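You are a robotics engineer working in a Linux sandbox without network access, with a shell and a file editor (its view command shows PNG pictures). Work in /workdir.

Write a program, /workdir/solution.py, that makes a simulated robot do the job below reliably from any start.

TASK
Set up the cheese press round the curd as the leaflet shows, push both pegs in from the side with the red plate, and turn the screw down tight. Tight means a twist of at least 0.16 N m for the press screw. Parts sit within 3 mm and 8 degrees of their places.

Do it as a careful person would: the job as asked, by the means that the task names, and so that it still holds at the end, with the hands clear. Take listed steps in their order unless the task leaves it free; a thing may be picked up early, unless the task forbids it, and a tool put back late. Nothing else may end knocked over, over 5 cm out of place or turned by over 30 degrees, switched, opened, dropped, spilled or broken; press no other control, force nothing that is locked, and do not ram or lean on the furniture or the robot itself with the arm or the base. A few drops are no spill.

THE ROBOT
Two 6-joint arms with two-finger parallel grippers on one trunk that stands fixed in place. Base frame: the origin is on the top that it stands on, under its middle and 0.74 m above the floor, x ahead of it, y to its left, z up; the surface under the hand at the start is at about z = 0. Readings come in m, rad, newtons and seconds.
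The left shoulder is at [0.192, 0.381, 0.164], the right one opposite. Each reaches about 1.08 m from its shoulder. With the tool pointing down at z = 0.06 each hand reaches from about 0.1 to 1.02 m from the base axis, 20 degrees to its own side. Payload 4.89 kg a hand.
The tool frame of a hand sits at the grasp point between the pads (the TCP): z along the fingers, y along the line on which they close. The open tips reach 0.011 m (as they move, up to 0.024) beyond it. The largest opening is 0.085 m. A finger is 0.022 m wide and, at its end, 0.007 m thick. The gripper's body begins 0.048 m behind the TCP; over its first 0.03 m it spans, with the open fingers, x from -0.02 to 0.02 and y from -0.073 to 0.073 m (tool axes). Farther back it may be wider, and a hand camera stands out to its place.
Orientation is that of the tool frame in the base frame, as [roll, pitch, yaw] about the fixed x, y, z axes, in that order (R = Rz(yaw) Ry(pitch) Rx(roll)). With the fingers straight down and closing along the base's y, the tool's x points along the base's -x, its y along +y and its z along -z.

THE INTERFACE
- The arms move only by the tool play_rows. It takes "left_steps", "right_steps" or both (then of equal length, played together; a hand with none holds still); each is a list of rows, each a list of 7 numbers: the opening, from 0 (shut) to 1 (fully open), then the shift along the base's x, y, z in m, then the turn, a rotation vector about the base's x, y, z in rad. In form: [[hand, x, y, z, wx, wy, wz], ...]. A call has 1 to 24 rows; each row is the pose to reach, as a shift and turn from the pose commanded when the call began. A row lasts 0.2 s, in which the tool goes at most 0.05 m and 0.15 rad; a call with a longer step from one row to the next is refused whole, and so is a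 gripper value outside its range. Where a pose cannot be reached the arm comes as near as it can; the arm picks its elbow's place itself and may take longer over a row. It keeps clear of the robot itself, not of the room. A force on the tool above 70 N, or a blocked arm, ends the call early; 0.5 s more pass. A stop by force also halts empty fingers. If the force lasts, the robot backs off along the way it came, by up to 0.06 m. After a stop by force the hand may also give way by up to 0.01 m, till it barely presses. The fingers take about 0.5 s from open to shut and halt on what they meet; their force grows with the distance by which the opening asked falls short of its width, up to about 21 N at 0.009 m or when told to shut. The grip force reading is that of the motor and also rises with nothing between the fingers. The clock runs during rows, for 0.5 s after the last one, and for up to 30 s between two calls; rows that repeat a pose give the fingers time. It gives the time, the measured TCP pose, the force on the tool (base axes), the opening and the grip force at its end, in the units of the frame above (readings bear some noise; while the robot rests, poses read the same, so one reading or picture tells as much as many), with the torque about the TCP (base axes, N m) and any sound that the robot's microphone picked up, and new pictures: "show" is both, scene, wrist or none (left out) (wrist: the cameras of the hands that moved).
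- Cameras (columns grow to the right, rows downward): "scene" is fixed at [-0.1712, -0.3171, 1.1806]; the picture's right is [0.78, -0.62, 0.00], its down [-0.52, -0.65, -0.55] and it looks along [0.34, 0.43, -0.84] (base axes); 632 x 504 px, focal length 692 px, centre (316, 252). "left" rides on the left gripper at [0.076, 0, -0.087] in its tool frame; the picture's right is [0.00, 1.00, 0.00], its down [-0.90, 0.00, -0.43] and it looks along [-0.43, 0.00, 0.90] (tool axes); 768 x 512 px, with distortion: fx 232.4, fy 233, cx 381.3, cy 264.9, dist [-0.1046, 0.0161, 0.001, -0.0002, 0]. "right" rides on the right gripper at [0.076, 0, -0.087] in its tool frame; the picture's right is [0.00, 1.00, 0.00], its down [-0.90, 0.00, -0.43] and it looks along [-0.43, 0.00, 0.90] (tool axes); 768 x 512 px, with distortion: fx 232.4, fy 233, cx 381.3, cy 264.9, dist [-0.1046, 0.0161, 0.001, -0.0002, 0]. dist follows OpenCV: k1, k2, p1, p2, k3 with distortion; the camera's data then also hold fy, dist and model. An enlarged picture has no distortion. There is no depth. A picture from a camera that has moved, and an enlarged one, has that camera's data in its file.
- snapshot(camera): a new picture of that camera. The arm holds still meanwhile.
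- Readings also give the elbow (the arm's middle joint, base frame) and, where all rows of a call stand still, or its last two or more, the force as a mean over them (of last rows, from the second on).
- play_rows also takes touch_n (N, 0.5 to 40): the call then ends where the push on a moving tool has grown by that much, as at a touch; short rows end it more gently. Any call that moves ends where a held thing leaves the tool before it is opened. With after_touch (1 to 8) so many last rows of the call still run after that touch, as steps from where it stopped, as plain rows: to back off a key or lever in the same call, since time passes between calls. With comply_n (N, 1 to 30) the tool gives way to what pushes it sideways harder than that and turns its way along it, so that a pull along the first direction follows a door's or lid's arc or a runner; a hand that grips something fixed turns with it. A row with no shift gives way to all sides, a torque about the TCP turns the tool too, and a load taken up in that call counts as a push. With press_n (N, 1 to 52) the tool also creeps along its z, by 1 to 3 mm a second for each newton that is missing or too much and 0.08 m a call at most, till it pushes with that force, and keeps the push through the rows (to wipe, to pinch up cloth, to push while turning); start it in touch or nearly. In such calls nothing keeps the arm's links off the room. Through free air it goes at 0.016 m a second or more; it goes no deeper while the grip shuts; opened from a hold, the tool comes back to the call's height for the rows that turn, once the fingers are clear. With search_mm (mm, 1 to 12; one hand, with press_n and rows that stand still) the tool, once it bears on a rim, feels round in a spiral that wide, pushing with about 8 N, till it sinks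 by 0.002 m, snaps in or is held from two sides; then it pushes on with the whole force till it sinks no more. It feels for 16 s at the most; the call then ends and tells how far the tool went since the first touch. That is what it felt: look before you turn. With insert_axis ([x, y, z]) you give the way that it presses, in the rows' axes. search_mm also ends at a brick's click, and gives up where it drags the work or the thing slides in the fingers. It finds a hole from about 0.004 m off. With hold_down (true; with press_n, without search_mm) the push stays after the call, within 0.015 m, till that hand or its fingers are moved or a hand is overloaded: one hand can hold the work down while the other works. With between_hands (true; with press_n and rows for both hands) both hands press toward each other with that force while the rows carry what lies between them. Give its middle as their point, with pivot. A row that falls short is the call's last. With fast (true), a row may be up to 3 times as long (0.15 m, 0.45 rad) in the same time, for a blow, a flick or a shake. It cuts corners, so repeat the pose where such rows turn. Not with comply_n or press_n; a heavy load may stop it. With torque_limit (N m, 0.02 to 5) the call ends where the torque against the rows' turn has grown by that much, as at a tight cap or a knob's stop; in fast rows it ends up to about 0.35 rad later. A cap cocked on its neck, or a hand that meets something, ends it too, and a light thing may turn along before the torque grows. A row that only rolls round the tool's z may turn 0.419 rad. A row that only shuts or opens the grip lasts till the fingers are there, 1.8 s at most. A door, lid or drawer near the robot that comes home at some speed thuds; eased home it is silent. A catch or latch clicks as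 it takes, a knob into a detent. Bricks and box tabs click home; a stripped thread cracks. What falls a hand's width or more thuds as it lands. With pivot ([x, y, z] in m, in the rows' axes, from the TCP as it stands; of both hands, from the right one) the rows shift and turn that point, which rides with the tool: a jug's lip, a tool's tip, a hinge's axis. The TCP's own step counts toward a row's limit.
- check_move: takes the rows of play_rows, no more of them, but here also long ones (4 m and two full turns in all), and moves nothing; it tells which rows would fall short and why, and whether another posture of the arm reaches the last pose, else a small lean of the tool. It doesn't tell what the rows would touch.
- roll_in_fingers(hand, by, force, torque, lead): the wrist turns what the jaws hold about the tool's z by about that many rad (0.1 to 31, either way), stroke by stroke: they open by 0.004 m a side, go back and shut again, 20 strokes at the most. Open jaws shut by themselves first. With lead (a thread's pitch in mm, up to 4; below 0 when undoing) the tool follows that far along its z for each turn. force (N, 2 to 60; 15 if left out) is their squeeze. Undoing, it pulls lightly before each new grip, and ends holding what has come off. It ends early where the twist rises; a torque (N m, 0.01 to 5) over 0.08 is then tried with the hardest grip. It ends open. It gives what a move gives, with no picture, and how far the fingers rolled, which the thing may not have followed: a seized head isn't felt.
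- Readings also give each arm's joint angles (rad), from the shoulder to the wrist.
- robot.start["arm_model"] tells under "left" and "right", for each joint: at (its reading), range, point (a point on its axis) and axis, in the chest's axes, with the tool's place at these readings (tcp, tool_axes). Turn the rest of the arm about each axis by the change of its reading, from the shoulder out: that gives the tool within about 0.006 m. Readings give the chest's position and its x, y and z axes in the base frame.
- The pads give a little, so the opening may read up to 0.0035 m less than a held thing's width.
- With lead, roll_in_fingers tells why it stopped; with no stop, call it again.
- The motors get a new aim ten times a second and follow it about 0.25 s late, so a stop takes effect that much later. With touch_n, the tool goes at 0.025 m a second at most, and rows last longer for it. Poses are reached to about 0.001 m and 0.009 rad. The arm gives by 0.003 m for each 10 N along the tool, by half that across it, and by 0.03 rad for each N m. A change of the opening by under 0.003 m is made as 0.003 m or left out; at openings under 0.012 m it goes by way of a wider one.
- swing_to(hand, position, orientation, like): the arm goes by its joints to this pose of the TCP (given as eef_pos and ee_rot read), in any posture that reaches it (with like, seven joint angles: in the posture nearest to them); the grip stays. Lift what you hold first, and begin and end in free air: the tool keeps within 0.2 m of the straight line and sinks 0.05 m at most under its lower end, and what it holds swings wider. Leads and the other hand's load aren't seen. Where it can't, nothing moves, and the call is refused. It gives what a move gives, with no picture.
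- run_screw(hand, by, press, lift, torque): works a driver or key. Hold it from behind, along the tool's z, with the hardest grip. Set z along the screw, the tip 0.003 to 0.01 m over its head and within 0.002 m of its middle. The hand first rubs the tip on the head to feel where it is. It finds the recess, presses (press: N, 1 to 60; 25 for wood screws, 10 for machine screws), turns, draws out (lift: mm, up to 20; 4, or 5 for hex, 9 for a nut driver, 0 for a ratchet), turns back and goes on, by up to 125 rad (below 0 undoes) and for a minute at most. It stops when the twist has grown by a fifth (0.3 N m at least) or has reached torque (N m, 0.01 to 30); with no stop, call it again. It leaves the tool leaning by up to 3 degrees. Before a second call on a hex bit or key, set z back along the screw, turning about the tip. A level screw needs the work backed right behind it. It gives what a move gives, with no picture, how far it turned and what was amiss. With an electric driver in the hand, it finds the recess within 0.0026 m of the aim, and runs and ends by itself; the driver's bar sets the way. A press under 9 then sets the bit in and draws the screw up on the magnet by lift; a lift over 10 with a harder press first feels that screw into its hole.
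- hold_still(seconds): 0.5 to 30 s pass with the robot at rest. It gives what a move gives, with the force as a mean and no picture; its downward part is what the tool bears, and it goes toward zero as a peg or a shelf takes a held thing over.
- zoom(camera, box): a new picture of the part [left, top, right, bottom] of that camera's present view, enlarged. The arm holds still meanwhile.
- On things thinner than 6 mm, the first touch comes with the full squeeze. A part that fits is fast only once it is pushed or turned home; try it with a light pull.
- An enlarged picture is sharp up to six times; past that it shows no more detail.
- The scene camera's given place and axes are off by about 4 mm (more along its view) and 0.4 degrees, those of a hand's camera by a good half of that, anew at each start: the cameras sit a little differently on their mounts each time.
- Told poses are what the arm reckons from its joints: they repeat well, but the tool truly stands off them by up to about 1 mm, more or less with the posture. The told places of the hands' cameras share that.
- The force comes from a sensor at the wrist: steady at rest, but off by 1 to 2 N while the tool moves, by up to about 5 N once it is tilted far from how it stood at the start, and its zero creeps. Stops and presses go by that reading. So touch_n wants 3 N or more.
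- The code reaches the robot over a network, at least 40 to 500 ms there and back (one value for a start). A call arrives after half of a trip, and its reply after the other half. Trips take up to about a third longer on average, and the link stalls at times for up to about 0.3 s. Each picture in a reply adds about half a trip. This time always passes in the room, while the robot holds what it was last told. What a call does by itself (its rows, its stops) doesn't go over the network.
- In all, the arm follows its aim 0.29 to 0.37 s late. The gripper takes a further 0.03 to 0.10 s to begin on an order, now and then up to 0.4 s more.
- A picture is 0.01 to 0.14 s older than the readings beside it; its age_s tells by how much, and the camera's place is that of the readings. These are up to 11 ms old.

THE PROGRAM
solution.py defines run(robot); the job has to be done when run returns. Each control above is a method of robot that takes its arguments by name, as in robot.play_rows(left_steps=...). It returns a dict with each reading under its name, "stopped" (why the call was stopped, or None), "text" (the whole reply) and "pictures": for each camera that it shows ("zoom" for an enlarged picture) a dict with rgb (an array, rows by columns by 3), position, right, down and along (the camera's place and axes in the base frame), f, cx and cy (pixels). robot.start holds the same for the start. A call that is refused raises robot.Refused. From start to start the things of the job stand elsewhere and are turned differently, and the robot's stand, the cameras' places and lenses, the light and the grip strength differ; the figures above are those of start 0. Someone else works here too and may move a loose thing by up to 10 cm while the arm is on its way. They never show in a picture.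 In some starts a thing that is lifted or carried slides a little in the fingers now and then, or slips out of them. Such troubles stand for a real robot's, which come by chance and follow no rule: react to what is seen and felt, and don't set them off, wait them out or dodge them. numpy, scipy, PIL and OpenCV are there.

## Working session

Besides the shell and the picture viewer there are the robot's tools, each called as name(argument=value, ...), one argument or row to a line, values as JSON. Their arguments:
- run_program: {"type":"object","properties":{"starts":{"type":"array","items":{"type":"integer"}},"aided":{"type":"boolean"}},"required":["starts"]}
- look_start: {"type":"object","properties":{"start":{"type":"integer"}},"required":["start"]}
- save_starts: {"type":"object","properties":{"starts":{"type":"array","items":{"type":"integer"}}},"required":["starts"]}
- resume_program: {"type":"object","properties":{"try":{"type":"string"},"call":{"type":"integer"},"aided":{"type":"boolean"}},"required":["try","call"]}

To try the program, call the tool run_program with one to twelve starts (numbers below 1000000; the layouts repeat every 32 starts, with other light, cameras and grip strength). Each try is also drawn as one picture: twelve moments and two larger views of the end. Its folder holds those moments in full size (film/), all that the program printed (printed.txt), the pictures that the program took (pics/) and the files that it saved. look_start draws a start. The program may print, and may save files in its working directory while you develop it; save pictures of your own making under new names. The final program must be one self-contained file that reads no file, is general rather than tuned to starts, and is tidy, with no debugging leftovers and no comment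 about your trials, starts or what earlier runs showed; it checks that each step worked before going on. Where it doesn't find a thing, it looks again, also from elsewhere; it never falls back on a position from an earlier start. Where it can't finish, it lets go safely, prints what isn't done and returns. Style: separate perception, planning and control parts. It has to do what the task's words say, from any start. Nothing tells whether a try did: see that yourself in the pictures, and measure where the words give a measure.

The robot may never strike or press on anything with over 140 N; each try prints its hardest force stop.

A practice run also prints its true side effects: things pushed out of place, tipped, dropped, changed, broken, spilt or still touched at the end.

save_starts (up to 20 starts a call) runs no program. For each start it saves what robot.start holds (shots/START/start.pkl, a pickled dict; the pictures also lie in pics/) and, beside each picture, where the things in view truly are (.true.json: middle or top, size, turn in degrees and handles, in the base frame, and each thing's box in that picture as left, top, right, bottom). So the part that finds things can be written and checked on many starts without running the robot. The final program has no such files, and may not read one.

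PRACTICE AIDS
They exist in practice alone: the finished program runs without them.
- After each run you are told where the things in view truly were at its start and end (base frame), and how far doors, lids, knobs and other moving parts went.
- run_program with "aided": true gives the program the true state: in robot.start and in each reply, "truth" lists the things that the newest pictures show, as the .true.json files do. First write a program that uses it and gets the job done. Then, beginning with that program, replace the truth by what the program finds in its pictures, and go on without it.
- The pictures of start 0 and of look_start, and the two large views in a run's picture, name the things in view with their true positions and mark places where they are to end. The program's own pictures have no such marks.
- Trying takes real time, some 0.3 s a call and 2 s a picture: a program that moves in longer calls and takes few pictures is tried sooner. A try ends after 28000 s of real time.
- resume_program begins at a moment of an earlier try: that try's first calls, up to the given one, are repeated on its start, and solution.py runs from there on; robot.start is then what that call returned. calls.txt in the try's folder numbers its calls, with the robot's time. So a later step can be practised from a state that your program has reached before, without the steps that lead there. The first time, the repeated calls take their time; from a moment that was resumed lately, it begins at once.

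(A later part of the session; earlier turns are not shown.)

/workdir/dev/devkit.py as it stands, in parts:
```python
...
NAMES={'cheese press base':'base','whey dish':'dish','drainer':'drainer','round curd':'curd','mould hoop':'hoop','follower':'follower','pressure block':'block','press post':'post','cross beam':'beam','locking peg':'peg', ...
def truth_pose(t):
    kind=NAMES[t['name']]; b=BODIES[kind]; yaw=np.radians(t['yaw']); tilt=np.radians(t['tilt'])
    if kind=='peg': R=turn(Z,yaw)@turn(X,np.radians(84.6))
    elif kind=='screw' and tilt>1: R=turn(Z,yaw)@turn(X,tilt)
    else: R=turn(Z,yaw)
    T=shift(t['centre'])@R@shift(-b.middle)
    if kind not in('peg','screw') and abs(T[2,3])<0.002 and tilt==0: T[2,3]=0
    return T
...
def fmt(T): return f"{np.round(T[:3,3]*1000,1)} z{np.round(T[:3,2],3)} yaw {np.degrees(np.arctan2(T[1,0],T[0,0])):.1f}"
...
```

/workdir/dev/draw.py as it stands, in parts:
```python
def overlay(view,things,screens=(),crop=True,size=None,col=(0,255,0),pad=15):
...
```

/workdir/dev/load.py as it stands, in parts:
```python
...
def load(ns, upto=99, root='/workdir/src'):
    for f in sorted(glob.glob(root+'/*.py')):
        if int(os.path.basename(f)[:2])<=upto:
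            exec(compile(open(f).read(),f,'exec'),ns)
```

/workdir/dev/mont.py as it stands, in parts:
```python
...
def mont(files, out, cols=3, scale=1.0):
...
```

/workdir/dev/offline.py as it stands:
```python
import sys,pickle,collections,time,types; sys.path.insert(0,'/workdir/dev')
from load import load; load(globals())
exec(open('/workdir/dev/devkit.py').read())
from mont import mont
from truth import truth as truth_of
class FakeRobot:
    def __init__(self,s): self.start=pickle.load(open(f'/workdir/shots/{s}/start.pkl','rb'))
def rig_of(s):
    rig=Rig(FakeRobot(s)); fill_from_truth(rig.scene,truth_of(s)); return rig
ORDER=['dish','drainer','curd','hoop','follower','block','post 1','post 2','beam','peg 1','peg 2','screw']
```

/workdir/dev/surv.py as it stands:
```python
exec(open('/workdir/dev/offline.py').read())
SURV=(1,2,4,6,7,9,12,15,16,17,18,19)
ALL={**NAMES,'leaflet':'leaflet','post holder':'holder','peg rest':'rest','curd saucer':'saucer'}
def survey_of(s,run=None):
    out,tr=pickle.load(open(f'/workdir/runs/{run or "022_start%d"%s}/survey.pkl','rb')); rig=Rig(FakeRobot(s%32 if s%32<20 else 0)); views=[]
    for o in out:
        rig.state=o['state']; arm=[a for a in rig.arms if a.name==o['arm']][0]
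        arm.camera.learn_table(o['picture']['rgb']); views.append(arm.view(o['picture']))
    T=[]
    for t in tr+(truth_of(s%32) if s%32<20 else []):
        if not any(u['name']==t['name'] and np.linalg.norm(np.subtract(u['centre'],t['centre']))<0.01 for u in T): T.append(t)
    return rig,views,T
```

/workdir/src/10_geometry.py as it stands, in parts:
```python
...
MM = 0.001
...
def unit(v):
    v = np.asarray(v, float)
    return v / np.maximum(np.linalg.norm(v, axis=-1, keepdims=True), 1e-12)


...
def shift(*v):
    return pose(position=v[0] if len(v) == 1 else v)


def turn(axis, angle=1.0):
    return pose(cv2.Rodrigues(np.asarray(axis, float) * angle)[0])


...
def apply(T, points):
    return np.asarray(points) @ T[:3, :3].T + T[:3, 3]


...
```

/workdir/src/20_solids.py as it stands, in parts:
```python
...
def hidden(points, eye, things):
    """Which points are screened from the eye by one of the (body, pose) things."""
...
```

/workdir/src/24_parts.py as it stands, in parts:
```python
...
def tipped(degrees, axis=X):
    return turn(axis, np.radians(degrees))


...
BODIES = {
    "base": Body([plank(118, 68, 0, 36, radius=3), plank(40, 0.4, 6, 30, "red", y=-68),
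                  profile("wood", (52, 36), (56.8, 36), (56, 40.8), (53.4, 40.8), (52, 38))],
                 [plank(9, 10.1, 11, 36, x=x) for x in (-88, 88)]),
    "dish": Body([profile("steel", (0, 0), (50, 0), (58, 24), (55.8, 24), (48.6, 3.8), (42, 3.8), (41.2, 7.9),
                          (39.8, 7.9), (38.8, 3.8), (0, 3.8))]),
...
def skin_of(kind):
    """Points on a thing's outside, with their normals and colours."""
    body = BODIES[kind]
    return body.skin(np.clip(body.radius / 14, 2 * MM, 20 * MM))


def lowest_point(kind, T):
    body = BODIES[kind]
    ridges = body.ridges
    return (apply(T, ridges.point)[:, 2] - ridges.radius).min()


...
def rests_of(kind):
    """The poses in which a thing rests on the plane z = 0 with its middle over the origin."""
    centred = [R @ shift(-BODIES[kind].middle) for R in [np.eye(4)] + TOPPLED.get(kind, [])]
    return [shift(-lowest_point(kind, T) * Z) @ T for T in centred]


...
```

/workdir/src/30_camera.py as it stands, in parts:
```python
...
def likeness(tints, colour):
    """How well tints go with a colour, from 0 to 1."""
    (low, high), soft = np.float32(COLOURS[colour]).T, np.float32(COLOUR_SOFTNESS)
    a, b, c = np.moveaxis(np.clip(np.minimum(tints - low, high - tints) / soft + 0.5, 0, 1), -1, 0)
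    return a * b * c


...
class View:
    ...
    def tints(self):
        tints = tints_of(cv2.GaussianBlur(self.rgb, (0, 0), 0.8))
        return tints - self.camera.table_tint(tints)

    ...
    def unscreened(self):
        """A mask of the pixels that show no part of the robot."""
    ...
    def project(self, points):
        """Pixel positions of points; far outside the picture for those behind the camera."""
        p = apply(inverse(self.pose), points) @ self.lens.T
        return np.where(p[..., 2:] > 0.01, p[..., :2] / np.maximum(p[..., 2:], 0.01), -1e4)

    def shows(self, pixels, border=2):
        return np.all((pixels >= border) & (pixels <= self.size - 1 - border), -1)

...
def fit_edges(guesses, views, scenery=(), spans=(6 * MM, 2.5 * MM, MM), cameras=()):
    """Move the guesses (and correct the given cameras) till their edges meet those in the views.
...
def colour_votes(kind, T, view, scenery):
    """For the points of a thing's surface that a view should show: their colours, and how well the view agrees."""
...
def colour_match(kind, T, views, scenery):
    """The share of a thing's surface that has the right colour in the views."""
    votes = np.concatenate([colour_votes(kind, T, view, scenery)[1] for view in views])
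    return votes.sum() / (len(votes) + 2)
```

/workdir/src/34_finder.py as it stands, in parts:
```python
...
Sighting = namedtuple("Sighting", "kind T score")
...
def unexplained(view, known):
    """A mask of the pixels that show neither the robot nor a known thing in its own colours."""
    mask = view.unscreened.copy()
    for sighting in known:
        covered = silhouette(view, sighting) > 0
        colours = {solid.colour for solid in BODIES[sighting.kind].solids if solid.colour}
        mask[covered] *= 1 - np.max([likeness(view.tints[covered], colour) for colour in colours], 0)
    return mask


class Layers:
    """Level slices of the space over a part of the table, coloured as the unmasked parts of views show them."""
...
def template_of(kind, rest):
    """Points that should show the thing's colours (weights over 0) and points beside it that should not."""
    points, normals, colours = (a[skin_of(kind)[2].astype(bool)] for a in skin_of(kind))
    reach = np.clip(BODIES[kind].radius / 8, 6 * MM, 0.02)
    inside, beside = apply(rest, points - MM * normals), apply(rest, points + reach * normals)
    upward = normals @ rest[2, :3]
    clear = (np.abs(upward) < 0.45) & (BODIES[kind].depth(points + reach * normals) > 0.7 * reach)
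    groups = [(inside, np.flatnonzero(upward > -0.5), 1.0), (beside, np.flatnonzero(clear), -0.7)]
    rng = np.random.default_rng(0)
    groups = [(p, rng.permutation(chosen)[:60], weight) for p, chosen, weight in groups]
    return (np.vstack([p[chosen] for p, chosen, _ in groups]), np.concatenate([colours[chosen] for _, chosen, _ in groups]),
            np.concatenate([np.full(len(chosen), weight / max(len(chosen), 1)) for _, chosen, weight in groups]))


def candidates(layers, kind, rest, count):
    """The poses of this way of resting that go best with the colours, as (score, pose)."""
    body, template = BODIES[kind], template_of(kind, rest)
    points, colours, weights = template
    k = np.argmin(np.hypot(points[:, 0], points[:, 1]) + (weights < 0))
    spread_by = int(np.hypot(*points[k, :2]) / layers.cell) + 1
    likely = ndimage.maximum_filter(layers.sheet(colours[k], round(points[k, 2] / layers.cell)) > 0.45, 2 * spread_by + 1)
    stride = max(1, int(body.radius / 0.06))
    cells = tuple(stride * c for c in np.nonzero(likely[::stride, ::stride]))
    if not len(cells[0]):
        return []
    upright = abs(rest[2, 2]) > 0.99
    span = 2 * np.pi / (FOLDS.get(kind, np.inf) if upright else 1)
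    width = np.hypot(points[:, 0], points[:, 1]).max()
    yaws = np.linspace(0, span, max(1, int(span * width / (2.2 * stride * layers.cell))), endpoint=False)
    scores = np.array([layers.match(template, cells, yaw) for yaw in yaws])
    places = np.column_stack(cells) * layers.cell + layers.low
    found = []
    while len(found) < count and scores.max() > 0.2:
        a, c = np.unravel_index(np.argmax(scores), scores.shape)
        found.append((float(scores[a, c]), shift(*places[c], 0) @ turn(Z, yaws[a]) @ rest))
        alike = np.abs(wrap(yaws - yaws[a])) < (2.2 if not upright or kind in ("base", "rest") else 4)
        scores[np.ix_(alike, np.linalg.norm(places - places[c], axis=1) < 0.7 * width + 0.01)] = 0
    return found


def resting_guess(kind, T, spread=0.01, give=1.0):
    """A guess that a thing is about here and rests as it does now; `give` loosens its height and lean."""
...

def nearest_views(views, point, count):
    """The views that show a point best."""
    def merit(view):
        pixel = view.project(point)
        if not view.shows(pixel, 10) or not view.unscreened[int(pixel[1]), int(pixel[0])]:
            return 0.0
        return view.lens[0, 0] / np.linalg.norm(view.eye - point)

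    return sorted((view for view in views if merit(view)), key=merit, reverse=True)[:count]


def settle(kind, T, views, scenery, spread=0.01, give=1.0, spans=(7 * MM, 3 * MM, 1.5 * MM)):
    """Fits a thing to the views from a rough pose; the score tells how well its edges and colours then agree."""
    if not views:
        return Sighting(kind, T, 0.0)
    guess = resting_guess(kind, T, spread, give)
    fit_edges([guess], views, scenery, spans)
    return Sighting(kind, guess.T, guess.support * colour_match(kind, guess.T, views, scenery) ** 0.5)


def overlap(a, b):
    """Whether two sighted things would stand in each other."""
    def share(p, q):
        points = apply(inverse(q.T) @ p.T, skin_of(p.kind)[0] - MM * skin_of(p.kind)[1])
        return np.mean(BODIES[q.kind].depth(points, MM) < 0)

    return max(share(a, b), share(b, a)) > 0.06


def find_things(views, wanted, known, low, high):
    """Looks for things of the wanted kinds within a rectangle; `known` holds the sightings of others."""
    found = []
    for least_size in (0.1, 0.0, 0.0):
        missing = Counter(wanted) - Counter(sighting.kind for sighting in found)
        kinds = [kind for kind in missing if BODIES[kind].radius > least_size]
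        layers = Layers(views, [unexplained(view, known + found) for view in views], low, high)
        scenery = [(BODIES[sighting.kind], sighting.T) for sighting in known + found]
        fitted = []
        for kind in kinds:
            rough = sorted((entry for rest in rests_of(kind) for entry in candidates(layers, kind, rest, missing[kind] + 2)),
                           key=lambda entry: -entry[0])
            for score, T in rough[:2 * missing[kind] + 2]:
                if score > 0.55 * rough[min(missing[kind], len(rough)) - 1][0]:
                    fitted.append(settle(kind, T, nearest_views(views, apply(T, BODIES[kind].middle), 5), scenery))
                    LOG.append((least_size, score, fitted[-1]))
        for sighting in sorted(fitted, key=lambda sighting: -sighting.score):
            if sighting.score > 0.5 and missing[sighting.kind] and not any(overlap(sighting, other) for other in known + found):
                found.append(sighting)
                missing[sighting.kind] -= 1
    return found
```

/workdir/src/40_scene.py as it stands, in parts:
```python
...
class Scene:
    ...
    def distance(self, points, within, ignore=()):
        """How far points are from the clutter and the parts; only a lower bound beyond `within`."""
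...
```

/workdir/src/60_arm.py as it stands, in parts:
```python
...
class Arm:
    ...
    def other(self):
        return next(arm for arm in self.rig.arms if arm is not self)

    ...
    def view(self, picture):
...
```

View /workdir/viz/a.png

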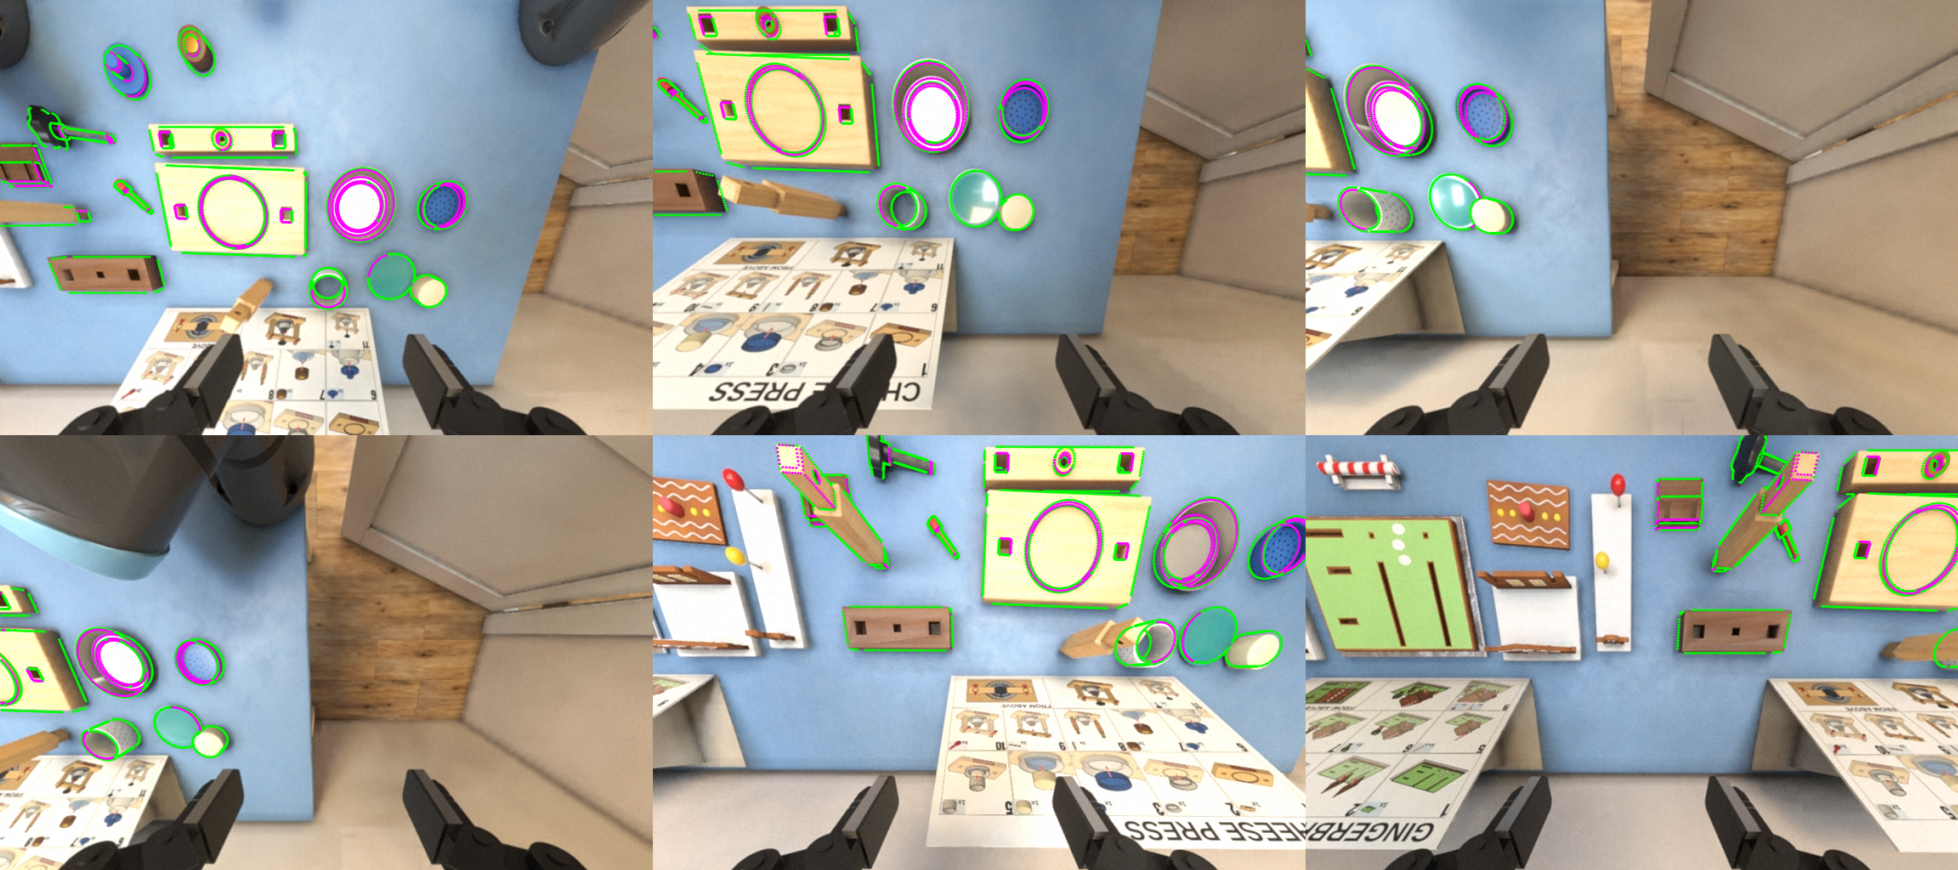

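```bash
cd /workdir && python - <<'EOF'
s=open('src/34_finder.py').read()
old=s[s.index('    inside, beside = apply(rest'):s.index('    rng = np.random.default_rng(0)')]
new='''    points, normals = apply(rest, points), normals @ rest[:3, :3].T
    inside, beside = points - MM * normals, points + reach * unit(normals * [1, 1, 0])
    clear = cKDTree(points[:, :2]).query(beside[:, :2])[0] > 0.7 * reach
    groups = [(inside, np.flatnonzero(normals[:, 2] > -0.45), 1.0), (beside, np.flatnonzero(clear), -0.7)]
'''
s=s.replace(old,new)
s=s[:s.index('def find_things')]+'''def calibrate_on(sightings, views):
    """Corrects the views' cameras so that they agree on these things, which are fitted along with them."""
    guesses = [resting_guess(sighting.kind, sighting.T) for sighting in sightings]
    fit_edges(guesses, views, (), (5 * MM, 2.5 * MM, 1.5 * MM), list({view.camera: 0 for view in views}))
    return [sighting._replace(T=guess.T) for sighting, guess in zip(sightings, guesses)]


def find_things(views, wanted, known, low, high, least=0.5):
    """Looks for things of the wanted kinds within a rectangle; `known` holds the sightings of others."""
    missing, found, fitted = Counter(wanted), [], []
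    layers = Layers(views, [unexplained(view, known) for view in views], low, high)
    scenery = [(BODIES[sighting.kind], sighting.T) for sighting in known]
    for kind, count in missing.items():
        rough = sorted((entry for rest in rests_of(kind) for entry in candidates(layers, kind, rest, count + 2)),
                       key=lambda entry: -entry[0])
        for score, T in rough[:2 * count + 2]:
            if score > 0.6 * rough[:count][-1][0]:
                fitted.append(settle(kind, T, nearest_views(views, apply(T, BODIES[kind].middle), 5), scenery))
                LOG.append((least, score, fitted[-1]))
    for sighting in sorted(fitted, key=lambda sighting: -sighting.score):
        if sighting.score > least and missing[sighting.kind] and not any(overlap(sighting, other) for other in known + found):
            found.append(sighting)
            missing[sighting.kind] -= 1
    return found
'''
s=s.replace('''    return Sighting(kind, guess.T, guess.support * colour_match(kind, guess.T, views, scenery) ** 0.5)''','''    DETAIL.append((guess.support,colour_match(kind, guess.T, views, scenery)))
    return Sighting(kind, guess.T, guess.support * colour_match(kind, guess.T, views, scenery) ** 0.5)''')
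open('src/34_finder.py','w').write(s)
EOF
cat > dev/t.py <<'EOF'
exec(open('/workdir/dev/surv.py').read())
W=[ALL[n] for n in ALL]+['post','peg','leaflet']
LO,HI=np.array([-0.08,-1.0]),np.array([0.74,0.85])
for s in map(int,sys.argv[1:]):
    LOG=[]; DETAIL=[]
    rig,views,tr=survey_of(s); t0=time.time()
    def err(x): return min([np.linalg.norm((apply(x.T,BODIES[x.kind].middle)-t['centre'])[:2]) for t in tr if ALL.get(t['name'])==x.kind]+[0.999])*1000
    found=find_things(views,['base','hoop','dish','peg','peg','curd','drainer','holder','saucer'],[],LO,HI,0.58); t1=time.time()
    found=calibrate_on(found,views); t2=time.time()
    print('==',s,*[f"{x.kind} {x.score:.2f}/{err(x):.1f}" for x in found],*[np.round(a.camera.correction[:3,3]*1000,1) for a in rig.arms])
    LOG=[]; DETAIL=[]
    for least in (0.65,0.5):
        found+=find_things(views,list((Counter(W)-Counter(x.kind for x in found)).elements()),found,LO,HI,least)
    print('  %.0f %.0f %.0f s'%(t1-t0,t2-t1,time.time()-t2),len(LOG))
    print('  missing',Counter(W)-Counter(x.kind for x in found))
    f=lambda sc,x,d: f"{x.kind} {sc:.2f} {d[0]:.2f} {d[1]:.2f}>{x.score:.2f}/{err(x):.0f}"
    print('  found',*[f(sc,x,d) for (r,sc,x),d in zip(LOG,DETAIL) if any(x is y for y in found)],sep=' | ')
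    print('  false',*[f(sc,x,d)+str(np.round(x.T[:2,3],2)) for (r,sc,x),d in zip(LOG,DETAIL) if err(x)>12 and x.score>0.48 and not any(x is y for y in found)],sep=' | ')
    print('  weak',*[f(sc,x,d) for (r,sc,x),d in zip(LOG,DETAIL) if err(x)<12 and not any(y.kind==x.kind and distance(y.T@shift(BODIES[x.kind].middle),x.T@shift(BODIES[x.kind].middle))<0.02 for y in found)],sep=' | ')
    pickle.dump(([tuple(x) for x in found],[a.camera.correction for a in rig.arms]),open(f'/workdir/viz/found{s}.pkl','wb'))
EOF
export OMP_NUM_THREADS=1; (python dev/t.py 9 17 > /tmp/a.txt 2>&1 &  python dev/t.py 15 16 > /tmp/b.txt 2>&1; wait); cat /tmp/a.txt /tmp/b.txt
```

```text
== 9 hoop 0.92/2.6 peg 0.91/2.3 peg 0.89/1.4 curd 0.84/2.7 holder 0.78/2.7 dish 0.77/3.6 saucer 0.76/999.0 base 0.70/2.7 drainer 0.63/2.8 [-1.3  2.7  1.2] [-1.1  1.  -2.3]
  13 3 42 s 39
  missing Counter({'post': 1, 'beam': 1, 'leaflet': 1})
  found | follower 0.76 0.90 0.74>0.78/2 | block 0.57 0.90 0.73>0.77/2 | post 0.72 0.75 0.82>0.68/2 | screw 0.70 0.80 0.89>0.75/1 | leaflet 0.62 0.94 0.86>0.87/2 | rest 0.78 0.75 0.87>0.70/2
  false
  weak | beam 0.73 0.51 0.66>0.42/4 | beam 0.71 0.52 0.65>0.42/6 | leaflet 0.47 0.57 0.74>0.50/9 | beam 0.69 0.52 0.65>0.42/4 | beam 0.66 0.55 0.65>0.44/4 | leaflet 0.47 0.57 0.74>0.50/9
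== 17 peg 0.95/1.7 hoop 0.95/2.4 peg 0.94/1.7 curd 0.89/2.2 dish 0.88/1.9 saucer 0.84/999.0 base 0.77/1.6 drainer 0.72/2.2 holder 0.72/1.1 [-0.7  0.2 -1.8] [ 0.6 -0.8 -0.2]
  12 3 34 s 42
  missing Counter({'block': 1, 'post': 1})
  found | follower 0.90 0.90 0.98>0.88/2 | beam 0.72 0.97 0.77>0.85/2 | screw 0.60 0.93 0.65>0.75/1 | rest 0.81 0.74 0.89>0.70/1 | post 0.58 0.58 0.89>0.55/1 | leaflet 0.60 0.70 0.80>0.63/4 | leaflet 0.46 0.60 0.71>0.51/866
  false | post 0.76 0.59 0.69>0.49/269[ 0.21 -0.17] | post 0.75 0.59 0.72>0.50/262[ 0.24 -0.01] | leaflet 0.46 0.60 0.71>0.51/866[ 0.63 -0.91]
  weak | post 0.55 0.56 0.77>0.49/1
== 15 peg 0.94/3.0 peg 0.91/2.8 holder 0.78/3.1 curd 0.76/2.4 dish 0.71/2.6 hoop 0.69/3.1 base 0.67/2.8 saucer 0.66/999.0 drainer 0.63/3.5 [0.  3.3 4.5] [ 0.7 -0.5  1. ]
  12 3 36 s 40
  missing Counter({'leaflet': 2})
  found | follower 0.79 0.88 0.82>0.80/3 | block 0.56 0.91 0.73>0.78/3 | post 0.60 0.85 0.94>0.83/3 | beam 0.63 0.92 0.67>0.76/3 | screw 0.72 0.81 0.86>0.75/3 | post 0.59 0.75 0.87>0.70/3 | rest 0.69 0.65 0.70>0.55/3
  false
  weak
== 16 peg 0.93/4.1 peg 0.86/4.4 holder 0.80/3.3 dish 0.80/3.6 saucer 0.79/3.2 hoop 0.79/3.2 base 0.73/2.9 drainer 0.69/3.1 curd 0.69/2.5 [-1.4  0.6  0.8] [0.6 1.5 0.4]
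  13 3 33 s 35
  missing Counter({'post': 1})
  found | follower 0.68 0.87 0.67>0.71/4 | block 0.56 0.96 0.74>0.82/4 | post 0.71 0.92 0.86>0.85/3 | beam 0.80 0.97 0.85>0.89/4 | screw 0.69 0.85 0.93>0.82/4 | leaflet 0.59 0.94 0.84>0.86/3 | rest 0.79 0.76 0.88>0.71/4 | leaflet 0.50 0.60 0.74>0.51/12
  false | post 0.82 0.56 0.83>0.51/270[ 0.11 -0.06] | post 0.78 0.54 0.83>0.50/270[ 0.11 -0.06] | leaflet 0.50 0.60 0.74>0.51/12[ 0.63 -0.81]
  weak
```

```bash
cd /workdir && cat > dev/t2.py <<'EOF'
exec(open('/workdir/dev/surv.py').read())
ims=[]
for spec in sys.argv[1:]:
    s,x,y=spec.split(','); s=int(s); P=np.array([float(x),float(y),0.03])
    rig,views,tr=survey_of(s)
    found,corr=pickle.load(open(f'/workdir/viz/found{s}.pkl','rb')); found=[Sighting(*x) for x in found]
    for a,c in zip(rig.arms,corr): a.camera.correction=c
    vs=nearest_views(views,P,4)
    for v in vs:
        im=overlay(v,[(BODIES[x.kind],x.T) for x in found],crop=False); c=v.project(P)
        ims.append(cv2.getRectSubPix(im,(380,300),tuple(map(float,c))))
    ims+=[0*ims[0]]*(4-len(vs))
mont(ims,'/workdir/viz/a.png',4,1)
EOF
python dev/t2.py 9,0.2,-0.08 17,0.6,-0.3 16,0.29,-0.21
```

```text
(no output)
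```

View /workdir/viz/a.png

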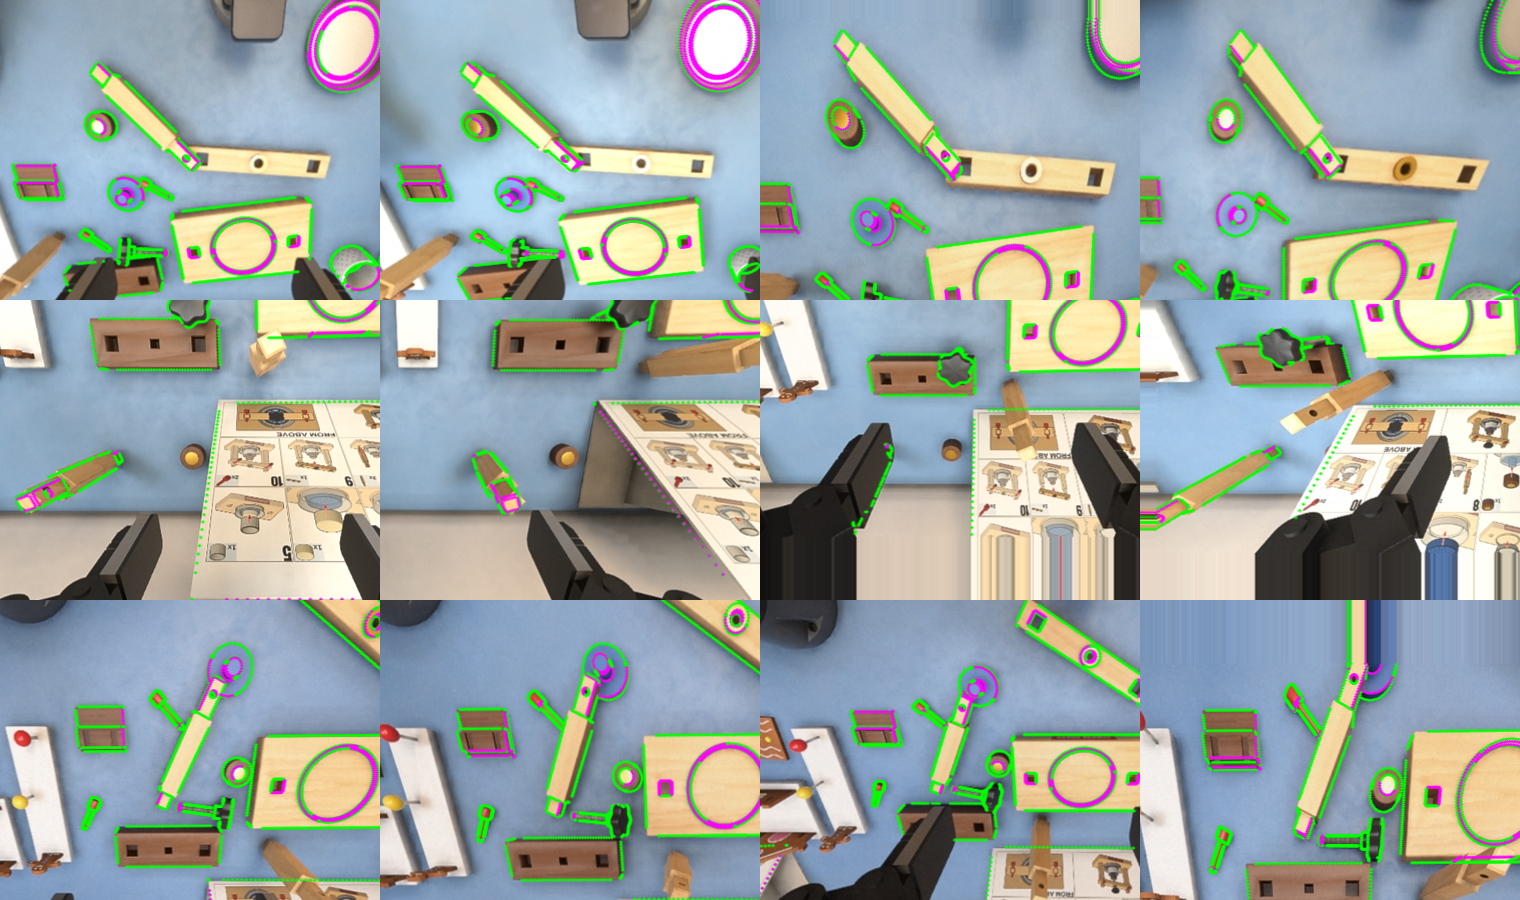

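```bash
cd /workdir && cat > dev/t3.py <<'EOF'
exec(open('/workdir/dev/surv.py').read())
DETAIL=[]
ims=[]
for s,name in ((9,'cross beam'),(17,'pressure block')):
    rig,views,tr=survey_of(s)
    found,corr=pickle.load(open(f'/workdir/viz/found{s}.pkl','rb')); found=[Sighting(*x) for x in found]
    for a,c in zip(rig.arms,corr): a.camera.correction=c
    t=[t for t in tr if t['name']==name][0]; print(t)
    T=truth_pose(t); kind=NAMES[name]; vs=nearest_views(views,np.array(t['centre']),5)
    x=settle(kind,T,vs,[(BODIES[f.kind],f.T) for f in found]); print(x.score,DETAIL[-1],fmt(x.T))
    for v in vs:
        ims.append(overlay(v,[(BODIES[kind],x.T)],size=(380,300)))
        p,n,c=skin_of(kind); p=apply(x.T,p); k=(np.sum((n@x.T[:3,:3].T)*unit(v.eye-p),1)>0.3)&v.shows(v.project(p)); uv=np.round(v.project(p[k])).astype(int)
        for col in set(c[k]): print(col,np.round(np.percentile(v.tints[uv[:,1],uv[:,0]][c[k]==col],[20,50,80],axis=0).T,2).tolist())
    ims+=[0*ims[0]]*(5-len(vs))
mont(ims,'/workdir/viz/a.png',5,1)
EOF
python dev/t3.py
```

```text
{'name': 'cross beam', 'centre': [0.22, 0.029, 0.015], 'size': [0.224, 0.036, 0.029], 'yaw': -94.0, 'tilt': 0, 'foot_top_z': [0.0, 0.029]}
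0.7729683287681299 (0.9291566889496268, np.float64(0.6920627657217521)) [220.8  26.1   2. ] z[-0.001  0.     1.   ] yaw -93.7
wood [[0.44, 0.48, 0.52], [0.06, 0.08, 0.1], [0.18, 0.21, 0.23]]
brass [[0.28, 0.3, 0.43], [-0.01, -0.0, 0.0], [-0.03, 0.28, 0.28]]
wood [[0.58, 0.61, 0.64], [0.08, 0.09, 0.09], [0.19, 0.22, 0.24]]
brass [[0.47, 0.57, 0.7], [0.05, 0.11, 0.13], [-0.22, 0.24, 0.29]]
wood [[0.41, 0.46, 0.51], [0.05, 0.08, 0.1], [0.17, 0.19, 0.2]]
brass [[0.25, 0.27, 0.61], [-0.02, -0.01, 0.01], [-0.17, 0.25, 0.26]]
wood [[0.63, 0.68, 0.71], [0.08, 0.09, 0.09], [0.2, 0.22, 0.25]]
brass [[0.44, 0.53, 0.76], [0.04, 0.05, 0.07], [-0.2, 0.21, 0.35]]
wood [[0.56, 0.58, 0.67], [0.07, 0.08, 0.09], [0.15, 0.22, 0.23]]
brass [[0.71, 0.86, 1.0], [0.16, 0.18, 0.22], [-0.27, 0.01, 0.18]]
{'name': 'pressure block', 'centre': [0.615, -0.3, 0.013], 'size': [0.04, 0.04, 0.026], 'yaw': 80.0, 'tilt': 0, 'foot_top_z': [0.0, 0.026]}
0.6899780124054603 (0.8686773143515556, np.float64(0.6308898531427021)) [ 6.154e+02 -2.989e+02  5.000e-01] z[-0.  0.  1.] yaw 80.0
brown [[0.64, 0.81, 0.97], [-0.06, -0.05, 0.01], [-0.58, -0.52, -0.45]]
brass [[1.13, 1.26, 1.37], [0.18, 0.25, 0.29], [-0.29, -0.18, -0.05]]
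brown [[0.49, 0.78, 1.04], [-0.07, -0.05, 0.04], [-1.15, -0.54, -0.43]]
brass [[1.16, 1.3, 1.42], [0.17, 0.24, 0.29], [-0.31, -0.24, -0.14]]
brown [[0.45, 0.77, 0.99], [-0.07, -0.05, 0.02], [-1.07, -0.54, -0.43]]
brass [[1.21, 1.3, 1.43], [0.14, 0.21, 0.27], [-0.44, -0.4, -0.39]]
brown [[0.31, 0.32, 0.38], [-0.01, -0.0, 0.0], [0.18, 0.27, 0.29]]
brass [[0.31, 0.32, 0.35], [-0.01, -0.01, -0.0], [0.25, 0.28, 0.29]]
brown [[0.36, 0.39, 0.56], [0.01, 0.01, 0.02], [0.1, 0.29, 0.35]]
brass [[0.36, 0.46, 0.56], [0.01, 0.01, 0.02], [0.11, 0.18, 0.35]]
```

View /workdir/viz/a.png

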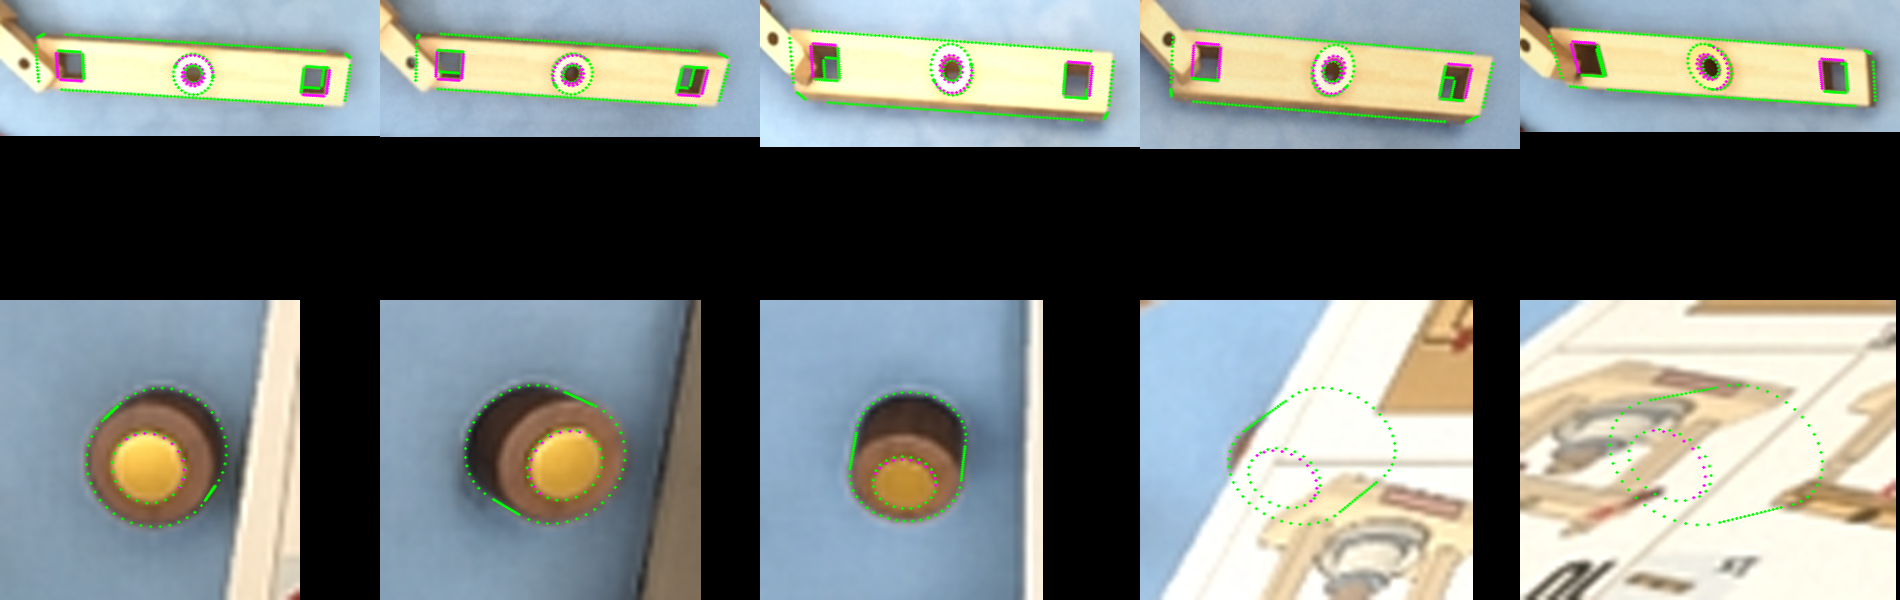

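```bash
cd /workdir && python - <<'EOF'
s=open('src/34_finder.py').read()
s=s.replace('''        mask[covered] *= 1 - np.max([likeness(view.tints[covered], colour) for colour in colours], 0)
''','''        mask[covered] *= 0 if "paper" in colours else 1 - np.max([likeness(view.tints[covered], c) for c in colours], 0)
''')
s=s.replace('while len(found) < count and scores.max() > 0.2:','while len(found) < count and scores.max() > 0.3:')
old=s[s.index('def nearest_views'):s.index('def overlap')]
new='''def nearest_views(views, kind, T, scenery, count=5):
    """The views that show a thing best."""
    points = apply(T, skin_of(kind)[0][::len(skin_of(kind)[0]) // 12])

    def merit(view):
        pixels = view.project(points)
        shown = view.shows(pixels, 5)
        shown[shown] = view.unscreened[tuple(pixels[shown].astype(int).T[::-1])] > 0
        shown[shown] = ~hidden(points[shown], view.eye, scenery)
        return shown.mean() ** 2 * view.lens[0, 0] / np.linalg.norm(view.eye - points.mean(0)) * (shown.mean() > 0.3)

    merits = np.array([merit(view) for view in views])
    return [views[i] for i in np.argsort(-merits)[:count] if merits[i] > 0]


def settle(kind, T, views, scenery, spread=0.01, give=1.0, spans=(7 * MM, 3 * MM, 1.5 * MM)):
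    """Fits a thing to the views from a rough pose; the score tells how well its edges and colours then agree."""
    if not views:
        return Sighting(kind, T, 0.0)
    guess = resting_guess(kind, T, spread, give)
    fit_edges([guess], views, scenery, spans)
    DETAIL.append((guess.support,colour_match(kind, guess.T, views, scenery)))
    return Sighting(kind, guess.T, guess.support * colour_match(kind, guess.T, views, scenery) ** 0.5)


def polish(sighting, views, scenery):
    """The best fit among a sighting and the poses that look much like it, propped-up ones included."""
    kind, best = sighting.kind, sighting
    views = nearest_views(views, kind, sighting.T, scenery)
    turns = {"post": (90, 45, 135) if sighting.T[2, 2] > 0.9 else (90,), "screw": (20, 40)}.get(kind, ())
    for degrees in turns:
        T = sighting.T @ tipped(degrees, Z)
        best = max(best, settle(kind, T, views, scenery), key=lambda s: s.score)
    propped = settle(kind, best.T, views, scenery, give=12)
    if propped.score > best.score + 0.06 and lowest_point(kind, propped.T) > -3 * MM:
        best = propped
    if kind == "base":
        best = max((best._replace(T=best.T @ turn(Z, a)) for a in (0, np.pi)), key=lambda s: red_plate_votes(s.T, views))
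    return best


def red_plate_votes(T, views):
    """How much speaks for the base's red plate being where this pose has it."""
    votes = [colour_votes("base", T, view, []) for view in views]
    return sum(np.sum(agreed[colours == "red"] - 0.3) for colours, agreed in votes)


'''
s=s.replace(old,new)
s=s[:s.index('def find_things')]+'''def find_things(views, wanted, known, low, high, least=0.5):
    """Looks for things of the wanted kinds within a rectangle; `known` holds the sightings of others."""
    missing, found, fitted = Counter(wanted), [], []
    layers = Layers(views, [unexplained(view, known) for view in views], low, high)
    scenery = [(BODIES[sighting.kind], sighting.T) for sighting in known]
    for kind, count in missing.items():
        for rest in rests_of(kind):
            for T in candidates(layers, kind, rest, count + 1):
                rough = Sighting(kind, T, 0.0)
                if not any(overlap(rough, other) > 0.3 for other in known):
                    fitted.append(settle(kind, T, nearest_views(views, kind, T, scenery, 4), scenery))
                    LOG.append(fitted[-1])
    for sighting in sorted(fitted, key=lambda sighting: -sighting.score):
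        if missing[sighting.kind] and sighting.score > least - 0.2 and all(overlap(sighting, o) < 0.1 for o in known + found):
            sighting = polish(sighting, views, scenery + [(BODIES[other.kind], other.T) for other in found])
            LOG.append(sighting)
            if sighting.score > least:
                found.append(sighting)
                missing[sighting.kind] -= 1
    return found
'''
s=s.replace('"""Whether two sighted things would stand in each other."""','"""How much two sighted things would stand in each other, from 0 to 1."""')
s=s.replace('    return max(share(a, b), share(b, a)) > 0.06','    return max(share(a, b), share(b, a))')
s=s.replace('''        found.append((float(scores[a, c]), shift(*places[c], 0) @ turn(Z, yaws[a]) @ rest))''','''        found.append(shift(*places[c], 0) @ turn(Z, yaws[a]) @ rest)''')
s=s.replace('go best with the colours, as (score, pose).','go best with the colours.')
s=s.replace('''(2.2 if not upright or kind in ("base", "rest") else 4)''','''(4 if upright and kind != "rest" else 2.2)''')
open('src/34_finder.py','w').write(s)
EOF
cat > dev/t.py <<'EOF'
exec(open('/workdir/dev/surv.py').read())
W=[ALL[n] for n in ALL]+['post','peg','leaflet']
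LO,HI=np.array([-0.08,-1.0]),np.array([0.74,0.85])
for s in map(int,sys.argv[1:]):
    LOG=[]; DETAIL=[]
    rig,views,tr=survey_of(s); t0=time.time()
    def near(x): return min([(np.linalg.norm((apply(x.T,BODIES[x.kind].middle)-t['centre'])[:2])*1000,t.get('yaw',0),t.get('tilt',0)) for t in tr if ALL.get(t['name'])==x.kind]+[(999,0,0)])
    err=lambda x:near(x)[0]
    found=find_things(views,['base','hoop','dish','drainer','holder','saucer'],[],LO,HI,0.58); t1=time.time()
    found=calibrate_on(found,views); t2=time.time()
    LOG=[]; DETAIL=[]
    for least,kinds in ((0.55,['leaflet','beam','base']),(0.65,W),(0.52,W)):
        found+=find_things(views,[k for k in (Counter(W)-Counter(x.kind for x in found)).elements() if k in kinds],found,LO,HI,least)
    print('==',s,'  %.0f %.0f %.0f s'%(t1-t0,t2-t1,time.time()-t2),len(DETAIL),'missing',dict(Counter(W)-Counter(x.kind for x in found)))
    def f(x): return f"{x.kind} {x.score:.2f}/{err(x):.0f}"+(f" dyaw {(np.degrees(np.arctan2(x.T[1,0],x.T[0,0]))-near(x)[1]+180)%360-180:.0f} T{np.degrees(np.arccos(x.T[2,2])):.0f}:{near(x)[2]}" if x.kind in('post','base') else '')
    print('  found',*[f(x) for x in found if x.kind in('post','base','leaflet') or x.score<0.7 or 8<err(x)<999],sep=' | ')
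    print('  false',*{f(x)+str(np.round(x.T[:2,3],2)) for x in LOG if 12<err(x)<999 and x.score>0.5 and not any(x is y for y in found)},sep=' | ')
    print('  weak',*{f(x) for x in LOG if err(x)<12 and not any(y.kind==x.kind and distance(y.T@shift(BODIES[x.kind].middle),x.T@shift(BODIES[x.kind].middle))<0.02 for y in found)},sep=' | ')
    pickle.dump(([tuple(x) for x in found],[a.camera.correction for a in rig.arms]),open(f'/workdir/viz/found{s}.pkl','wb'))
EOF
export OMP_NUM_THREADS=1; (python dev/t.py 9 17 1 2 4 6 > /tmp/a.txt 2>&1 &  python dev/t.py 15 16 7 12 18 19 > /tmp/b.txt 2>&1; wait); cat /tmp/a.txt /tmp/b.txt
```

```text
== 9   9 2 46 s 90 missing {'beam': 1}
  found | base 0.71/2 dyaw -0 T0:0 | leaflet 0.88/2 | rest 0.70/1 | post 0.73/2 dyaw -89 T84:82 | post 0.83/1 dyaw 179 T0:0 | drainer 0.57/2 | leaflet 0.54/9
  false
  weak | beam 0.44/3 | beam 0.50/4 | beam 0.47/6 | beam 0.50/5
== 17   9 2 29 s 63 missing {}
  found | base 0.77/1 dyaw 0 T0:0 | leaflet 0.89/2 | leaflet 0.74/868 | post 0.88/2 dyaw 179 T0:0 | post 0.89/2 dyaw -2 T0:0
  false | leaflet 0.65/868[ 0.62 -0.91]
  weak
== 1   9 2 26 s 61 missing {}
  found | base 0.82/1 dyaw 0 T0:0 | leaflet 0.61/872 | leaflet 0.75/3 | post 0.87/1 dyaw -179 T0:0 | rest 0.68/0 | post 0.85/1 dyaw 180 T0:0
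  false | screw 0.61/437[ 0.72 -0.06] | screw 0.59/539[ 0.72 -0.7 ]
  weak
== 2   9 2 27 s 61 missing {'leaflet': 1}
  found | drainer 0.64/4 | base 0.62/4 dyaw 0 T0:0 | leaflet 0.73/11 | post 0.85/4 dyaw 0 T0:0 | post 0.88/3 dyaw 1 T0:0
  false | screw 0.56/606[0.73 0.14]
  weak
== 4   9 2 40 s 75 missing {'beam': 1}
  found | base 0.69/0 dyaw -0 T0:0 | leaflet 0.89/0 | leaflet 0.60/7 | post 0.88/1 dyaw 175 T90:90 | post 0.88/0 dyaw 0 T0:0
  false | screw 0.52/491[ 0.72 -0.7 ] | screw 0.57/628[0.73 0.18] | post 0.52/300 dyaw 41 T90:90[ 0.23 -0.06]
  weak | beam 0.50/1 | beam 0.50/3
== 6   9 2 27 s 64 missing {'leaflet': 1}
  found | base 0.75/1 dyaw 0 T0:0 | holder 0.68/1 | leaflet 0.88/1 | post 0.86/1 dyaw 178 T0:0 | post 0.84/1 dyaw 180 T0:0
  false
  weak
== 15   9 2 32 s 69 missing {'leaflet': 1}
  found | saucer 0.69/999 | drainer 0.65/3 | base 0.64/2 dyaw 0 T0:0 | hoop 0.64/3 | post 0.83/3 dyaw -178 T0:0 | post 0.83/3 dyaw -0 T0:0 | rest 0.65/3 | leaflet 0.89/2
  false
  weak
== 16   9 2 29 s 63 missing {}
  found | base 0.72/1 dyaw 0 T0:0 | leaflet 0.80/2 | post 0.89/3 dyaw -179 T0:0 | post 0.86/1 dyaw -180 T89:88 | leaflet 0.55/11
  false
  weak
== 7   9 2 26 s 59 missing {}
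  found | base 0.71/2 dyaw 0 T0:0 | drainer 0.66/1 | leaflet 0.86/1 | leaflet 0.55/7 | post 0.87/2 dyaw -1 T0:0 | post 0.89/2 dyaw -179 T0:0 | screw 0.65/1
  false
  weak
== 12   9 2 28 s 61 missing {'leaflet': 1}
  found | base 0.76/3 dyaw 0 T0:0 | leaflet 0.86/2 | post 0.77/3 dyaw -180 T90:90 | post 0.87/3 dyaw 180 T0:0
  false | follower 0.51/19[ 0.05 -0.28]
  weak
== 18   8 2 29 s 76 missing {'leaflet': 1}
  found | base 0.82/2 dyaw 0 T0:0 | drainer 0.67/3 | leaflet 0.85/3 | rest 0.65/4 | post 0.77/3 dyaw 0 T0:0 | post 0.86/3 dyaw -179 T0:0
  false
  weak | leaflet 0.42/10
== 19   9 2 29 s 66 missing {'leaflet': 1}
  found | base 0.86/1 dyaw -0 T0:0 | holder 0.61/1 | leaflet 0.79/1 | post 0.84/0 dyaw 180 T0:0 | post 0.81/1 dyaw 1 T0:0
  false
  weak
```

```bash
cd /workdir && cat > dev/t3.py <<'EOF'
exec(open('/workdir/dev/surv.py').read())
DETAIL=[];LOG=[]
ims=[]
LO,HI=np.array([-0.08,-1.0]),np.array([0.74,0.85])
for s in (4,9):
    rig,views,tr=survey_of(s)
    found,corr=pickle.load(open(f'/workdir/viz/found{s}.pkl','rb')); found=[Sighting(*x) for x in found]
    for a,c in zip(rig.arms,corr): a.camera.correction=c
    print([t for t in tr if t['name']=='cross beam'][0])
    L=Layers(views,[unexplained(v,found) for v in views],LO,HI); sc=[(BODIES[f.kind],f.T) for f in found]
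    for rest in rests_of('beam'):
        for T in candidates(L,'beam',rest,2):
            vs=nearest_views(views,'beam',T,sc,4); x=settle('beam',T,vs,sc); print(fmt(T),'->',fmt(x.T),x.score,DETAIL[-1],[round(overlap(x,o),2) for o in found if overlap(x,o)])
EOF
python dev/t3.py
```

```text
{'name': 'cross beam', 'centre': [0.23, 0.015, 0.015], 'size': [0.224, 0.036, 0.029], 'yaw': -90.0, 'tilt': 0, 'foot_top_z': [0.0, 0.029]}
[232.  56.   0.] z[0. 0. 1.] yaw 87.0 -> [230.8  47.9   3. ] z[0.002 0.002 1.   ] yaw 90.1 0.42668134714364375 (0.5178386329291194, np.float64(0.6789197149630796)) []
[589. 227.   0.] z[0. 0. 1.] yaw 138.0 -> [ 5.824e+02  2.191e+02 -4.000e-01] z[-0.001  0.     1.   ] yaw 136.5 0.3489354377060698 (0.4057781475889136, np.float64(0.7394568669872407)) [np.float64(0.09)]
[243.1  14.   18. ] z[-1.  0.  0.] yaw -90.0 -> [240.7  15.   15.9] z[-0.998  0.002 -0.056] yaw -90.1 0.5013956455884171 (0.5988402045044499, np.float64(0.701034216744802)) []
[217.9  14.   18. ] z[ 1. -0.  0.] yaw 90.0 -> [217.   15.   14.7] z[ 0.999 -0.001  0.055] yaw 90.0 0.49943344397624234 (0.5926805994831257, np.float64(0.7100906906447656)) []
{'name': 'cross beam', 'centre': [0.22, 0.029, 0.015], 'size': [0.224, 0.036, 0.029], 'yaw': -94.0, 'tilt': 0, 'foot_top_z': [0.0, 0.029]}
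[226.  65.   0.] z[0. 0. 1.] yaw 84.0 -> [223.8  59.7   3.1] z[-0.001  0.002  1.   ] yaw 86.5 0.40443264311126126 (0.5246589010898394, np.float64(0.5942077513869483)) []
[625. 827.   0.] z[0. 0. 1.] yaw 0.0 -> [6.202e+02 8.270e+02 1.000e-01] z[0.    0.001 1.   ] yaw -1.4 0.08513242575427644 (0.08562202345871389, np.float64(0.9885964406468476)) []
[234.1  25.3  18. ] z[-0.999  0.052  0.   ] yaw -93.0 -> [230.7  24.9  14.7] z[-0.997  0.065 -0.044] yaw -93.7 0.5012762335324278 (0.6380896867388406, np.float64(0.6171500636662305)) [np.float64(0.03)]
[208.9  29.7  18. ] z[ 0.999 -0.052  0.   ] yaw 87.0 -> [205.   27.   14.9] z[ 0.998 -0.069  0.006] yaw 86.0 0.43817410782071053 (0.6033290794245313, np.float64(0.5274543835174972)) [np.float64(0.03)]
```

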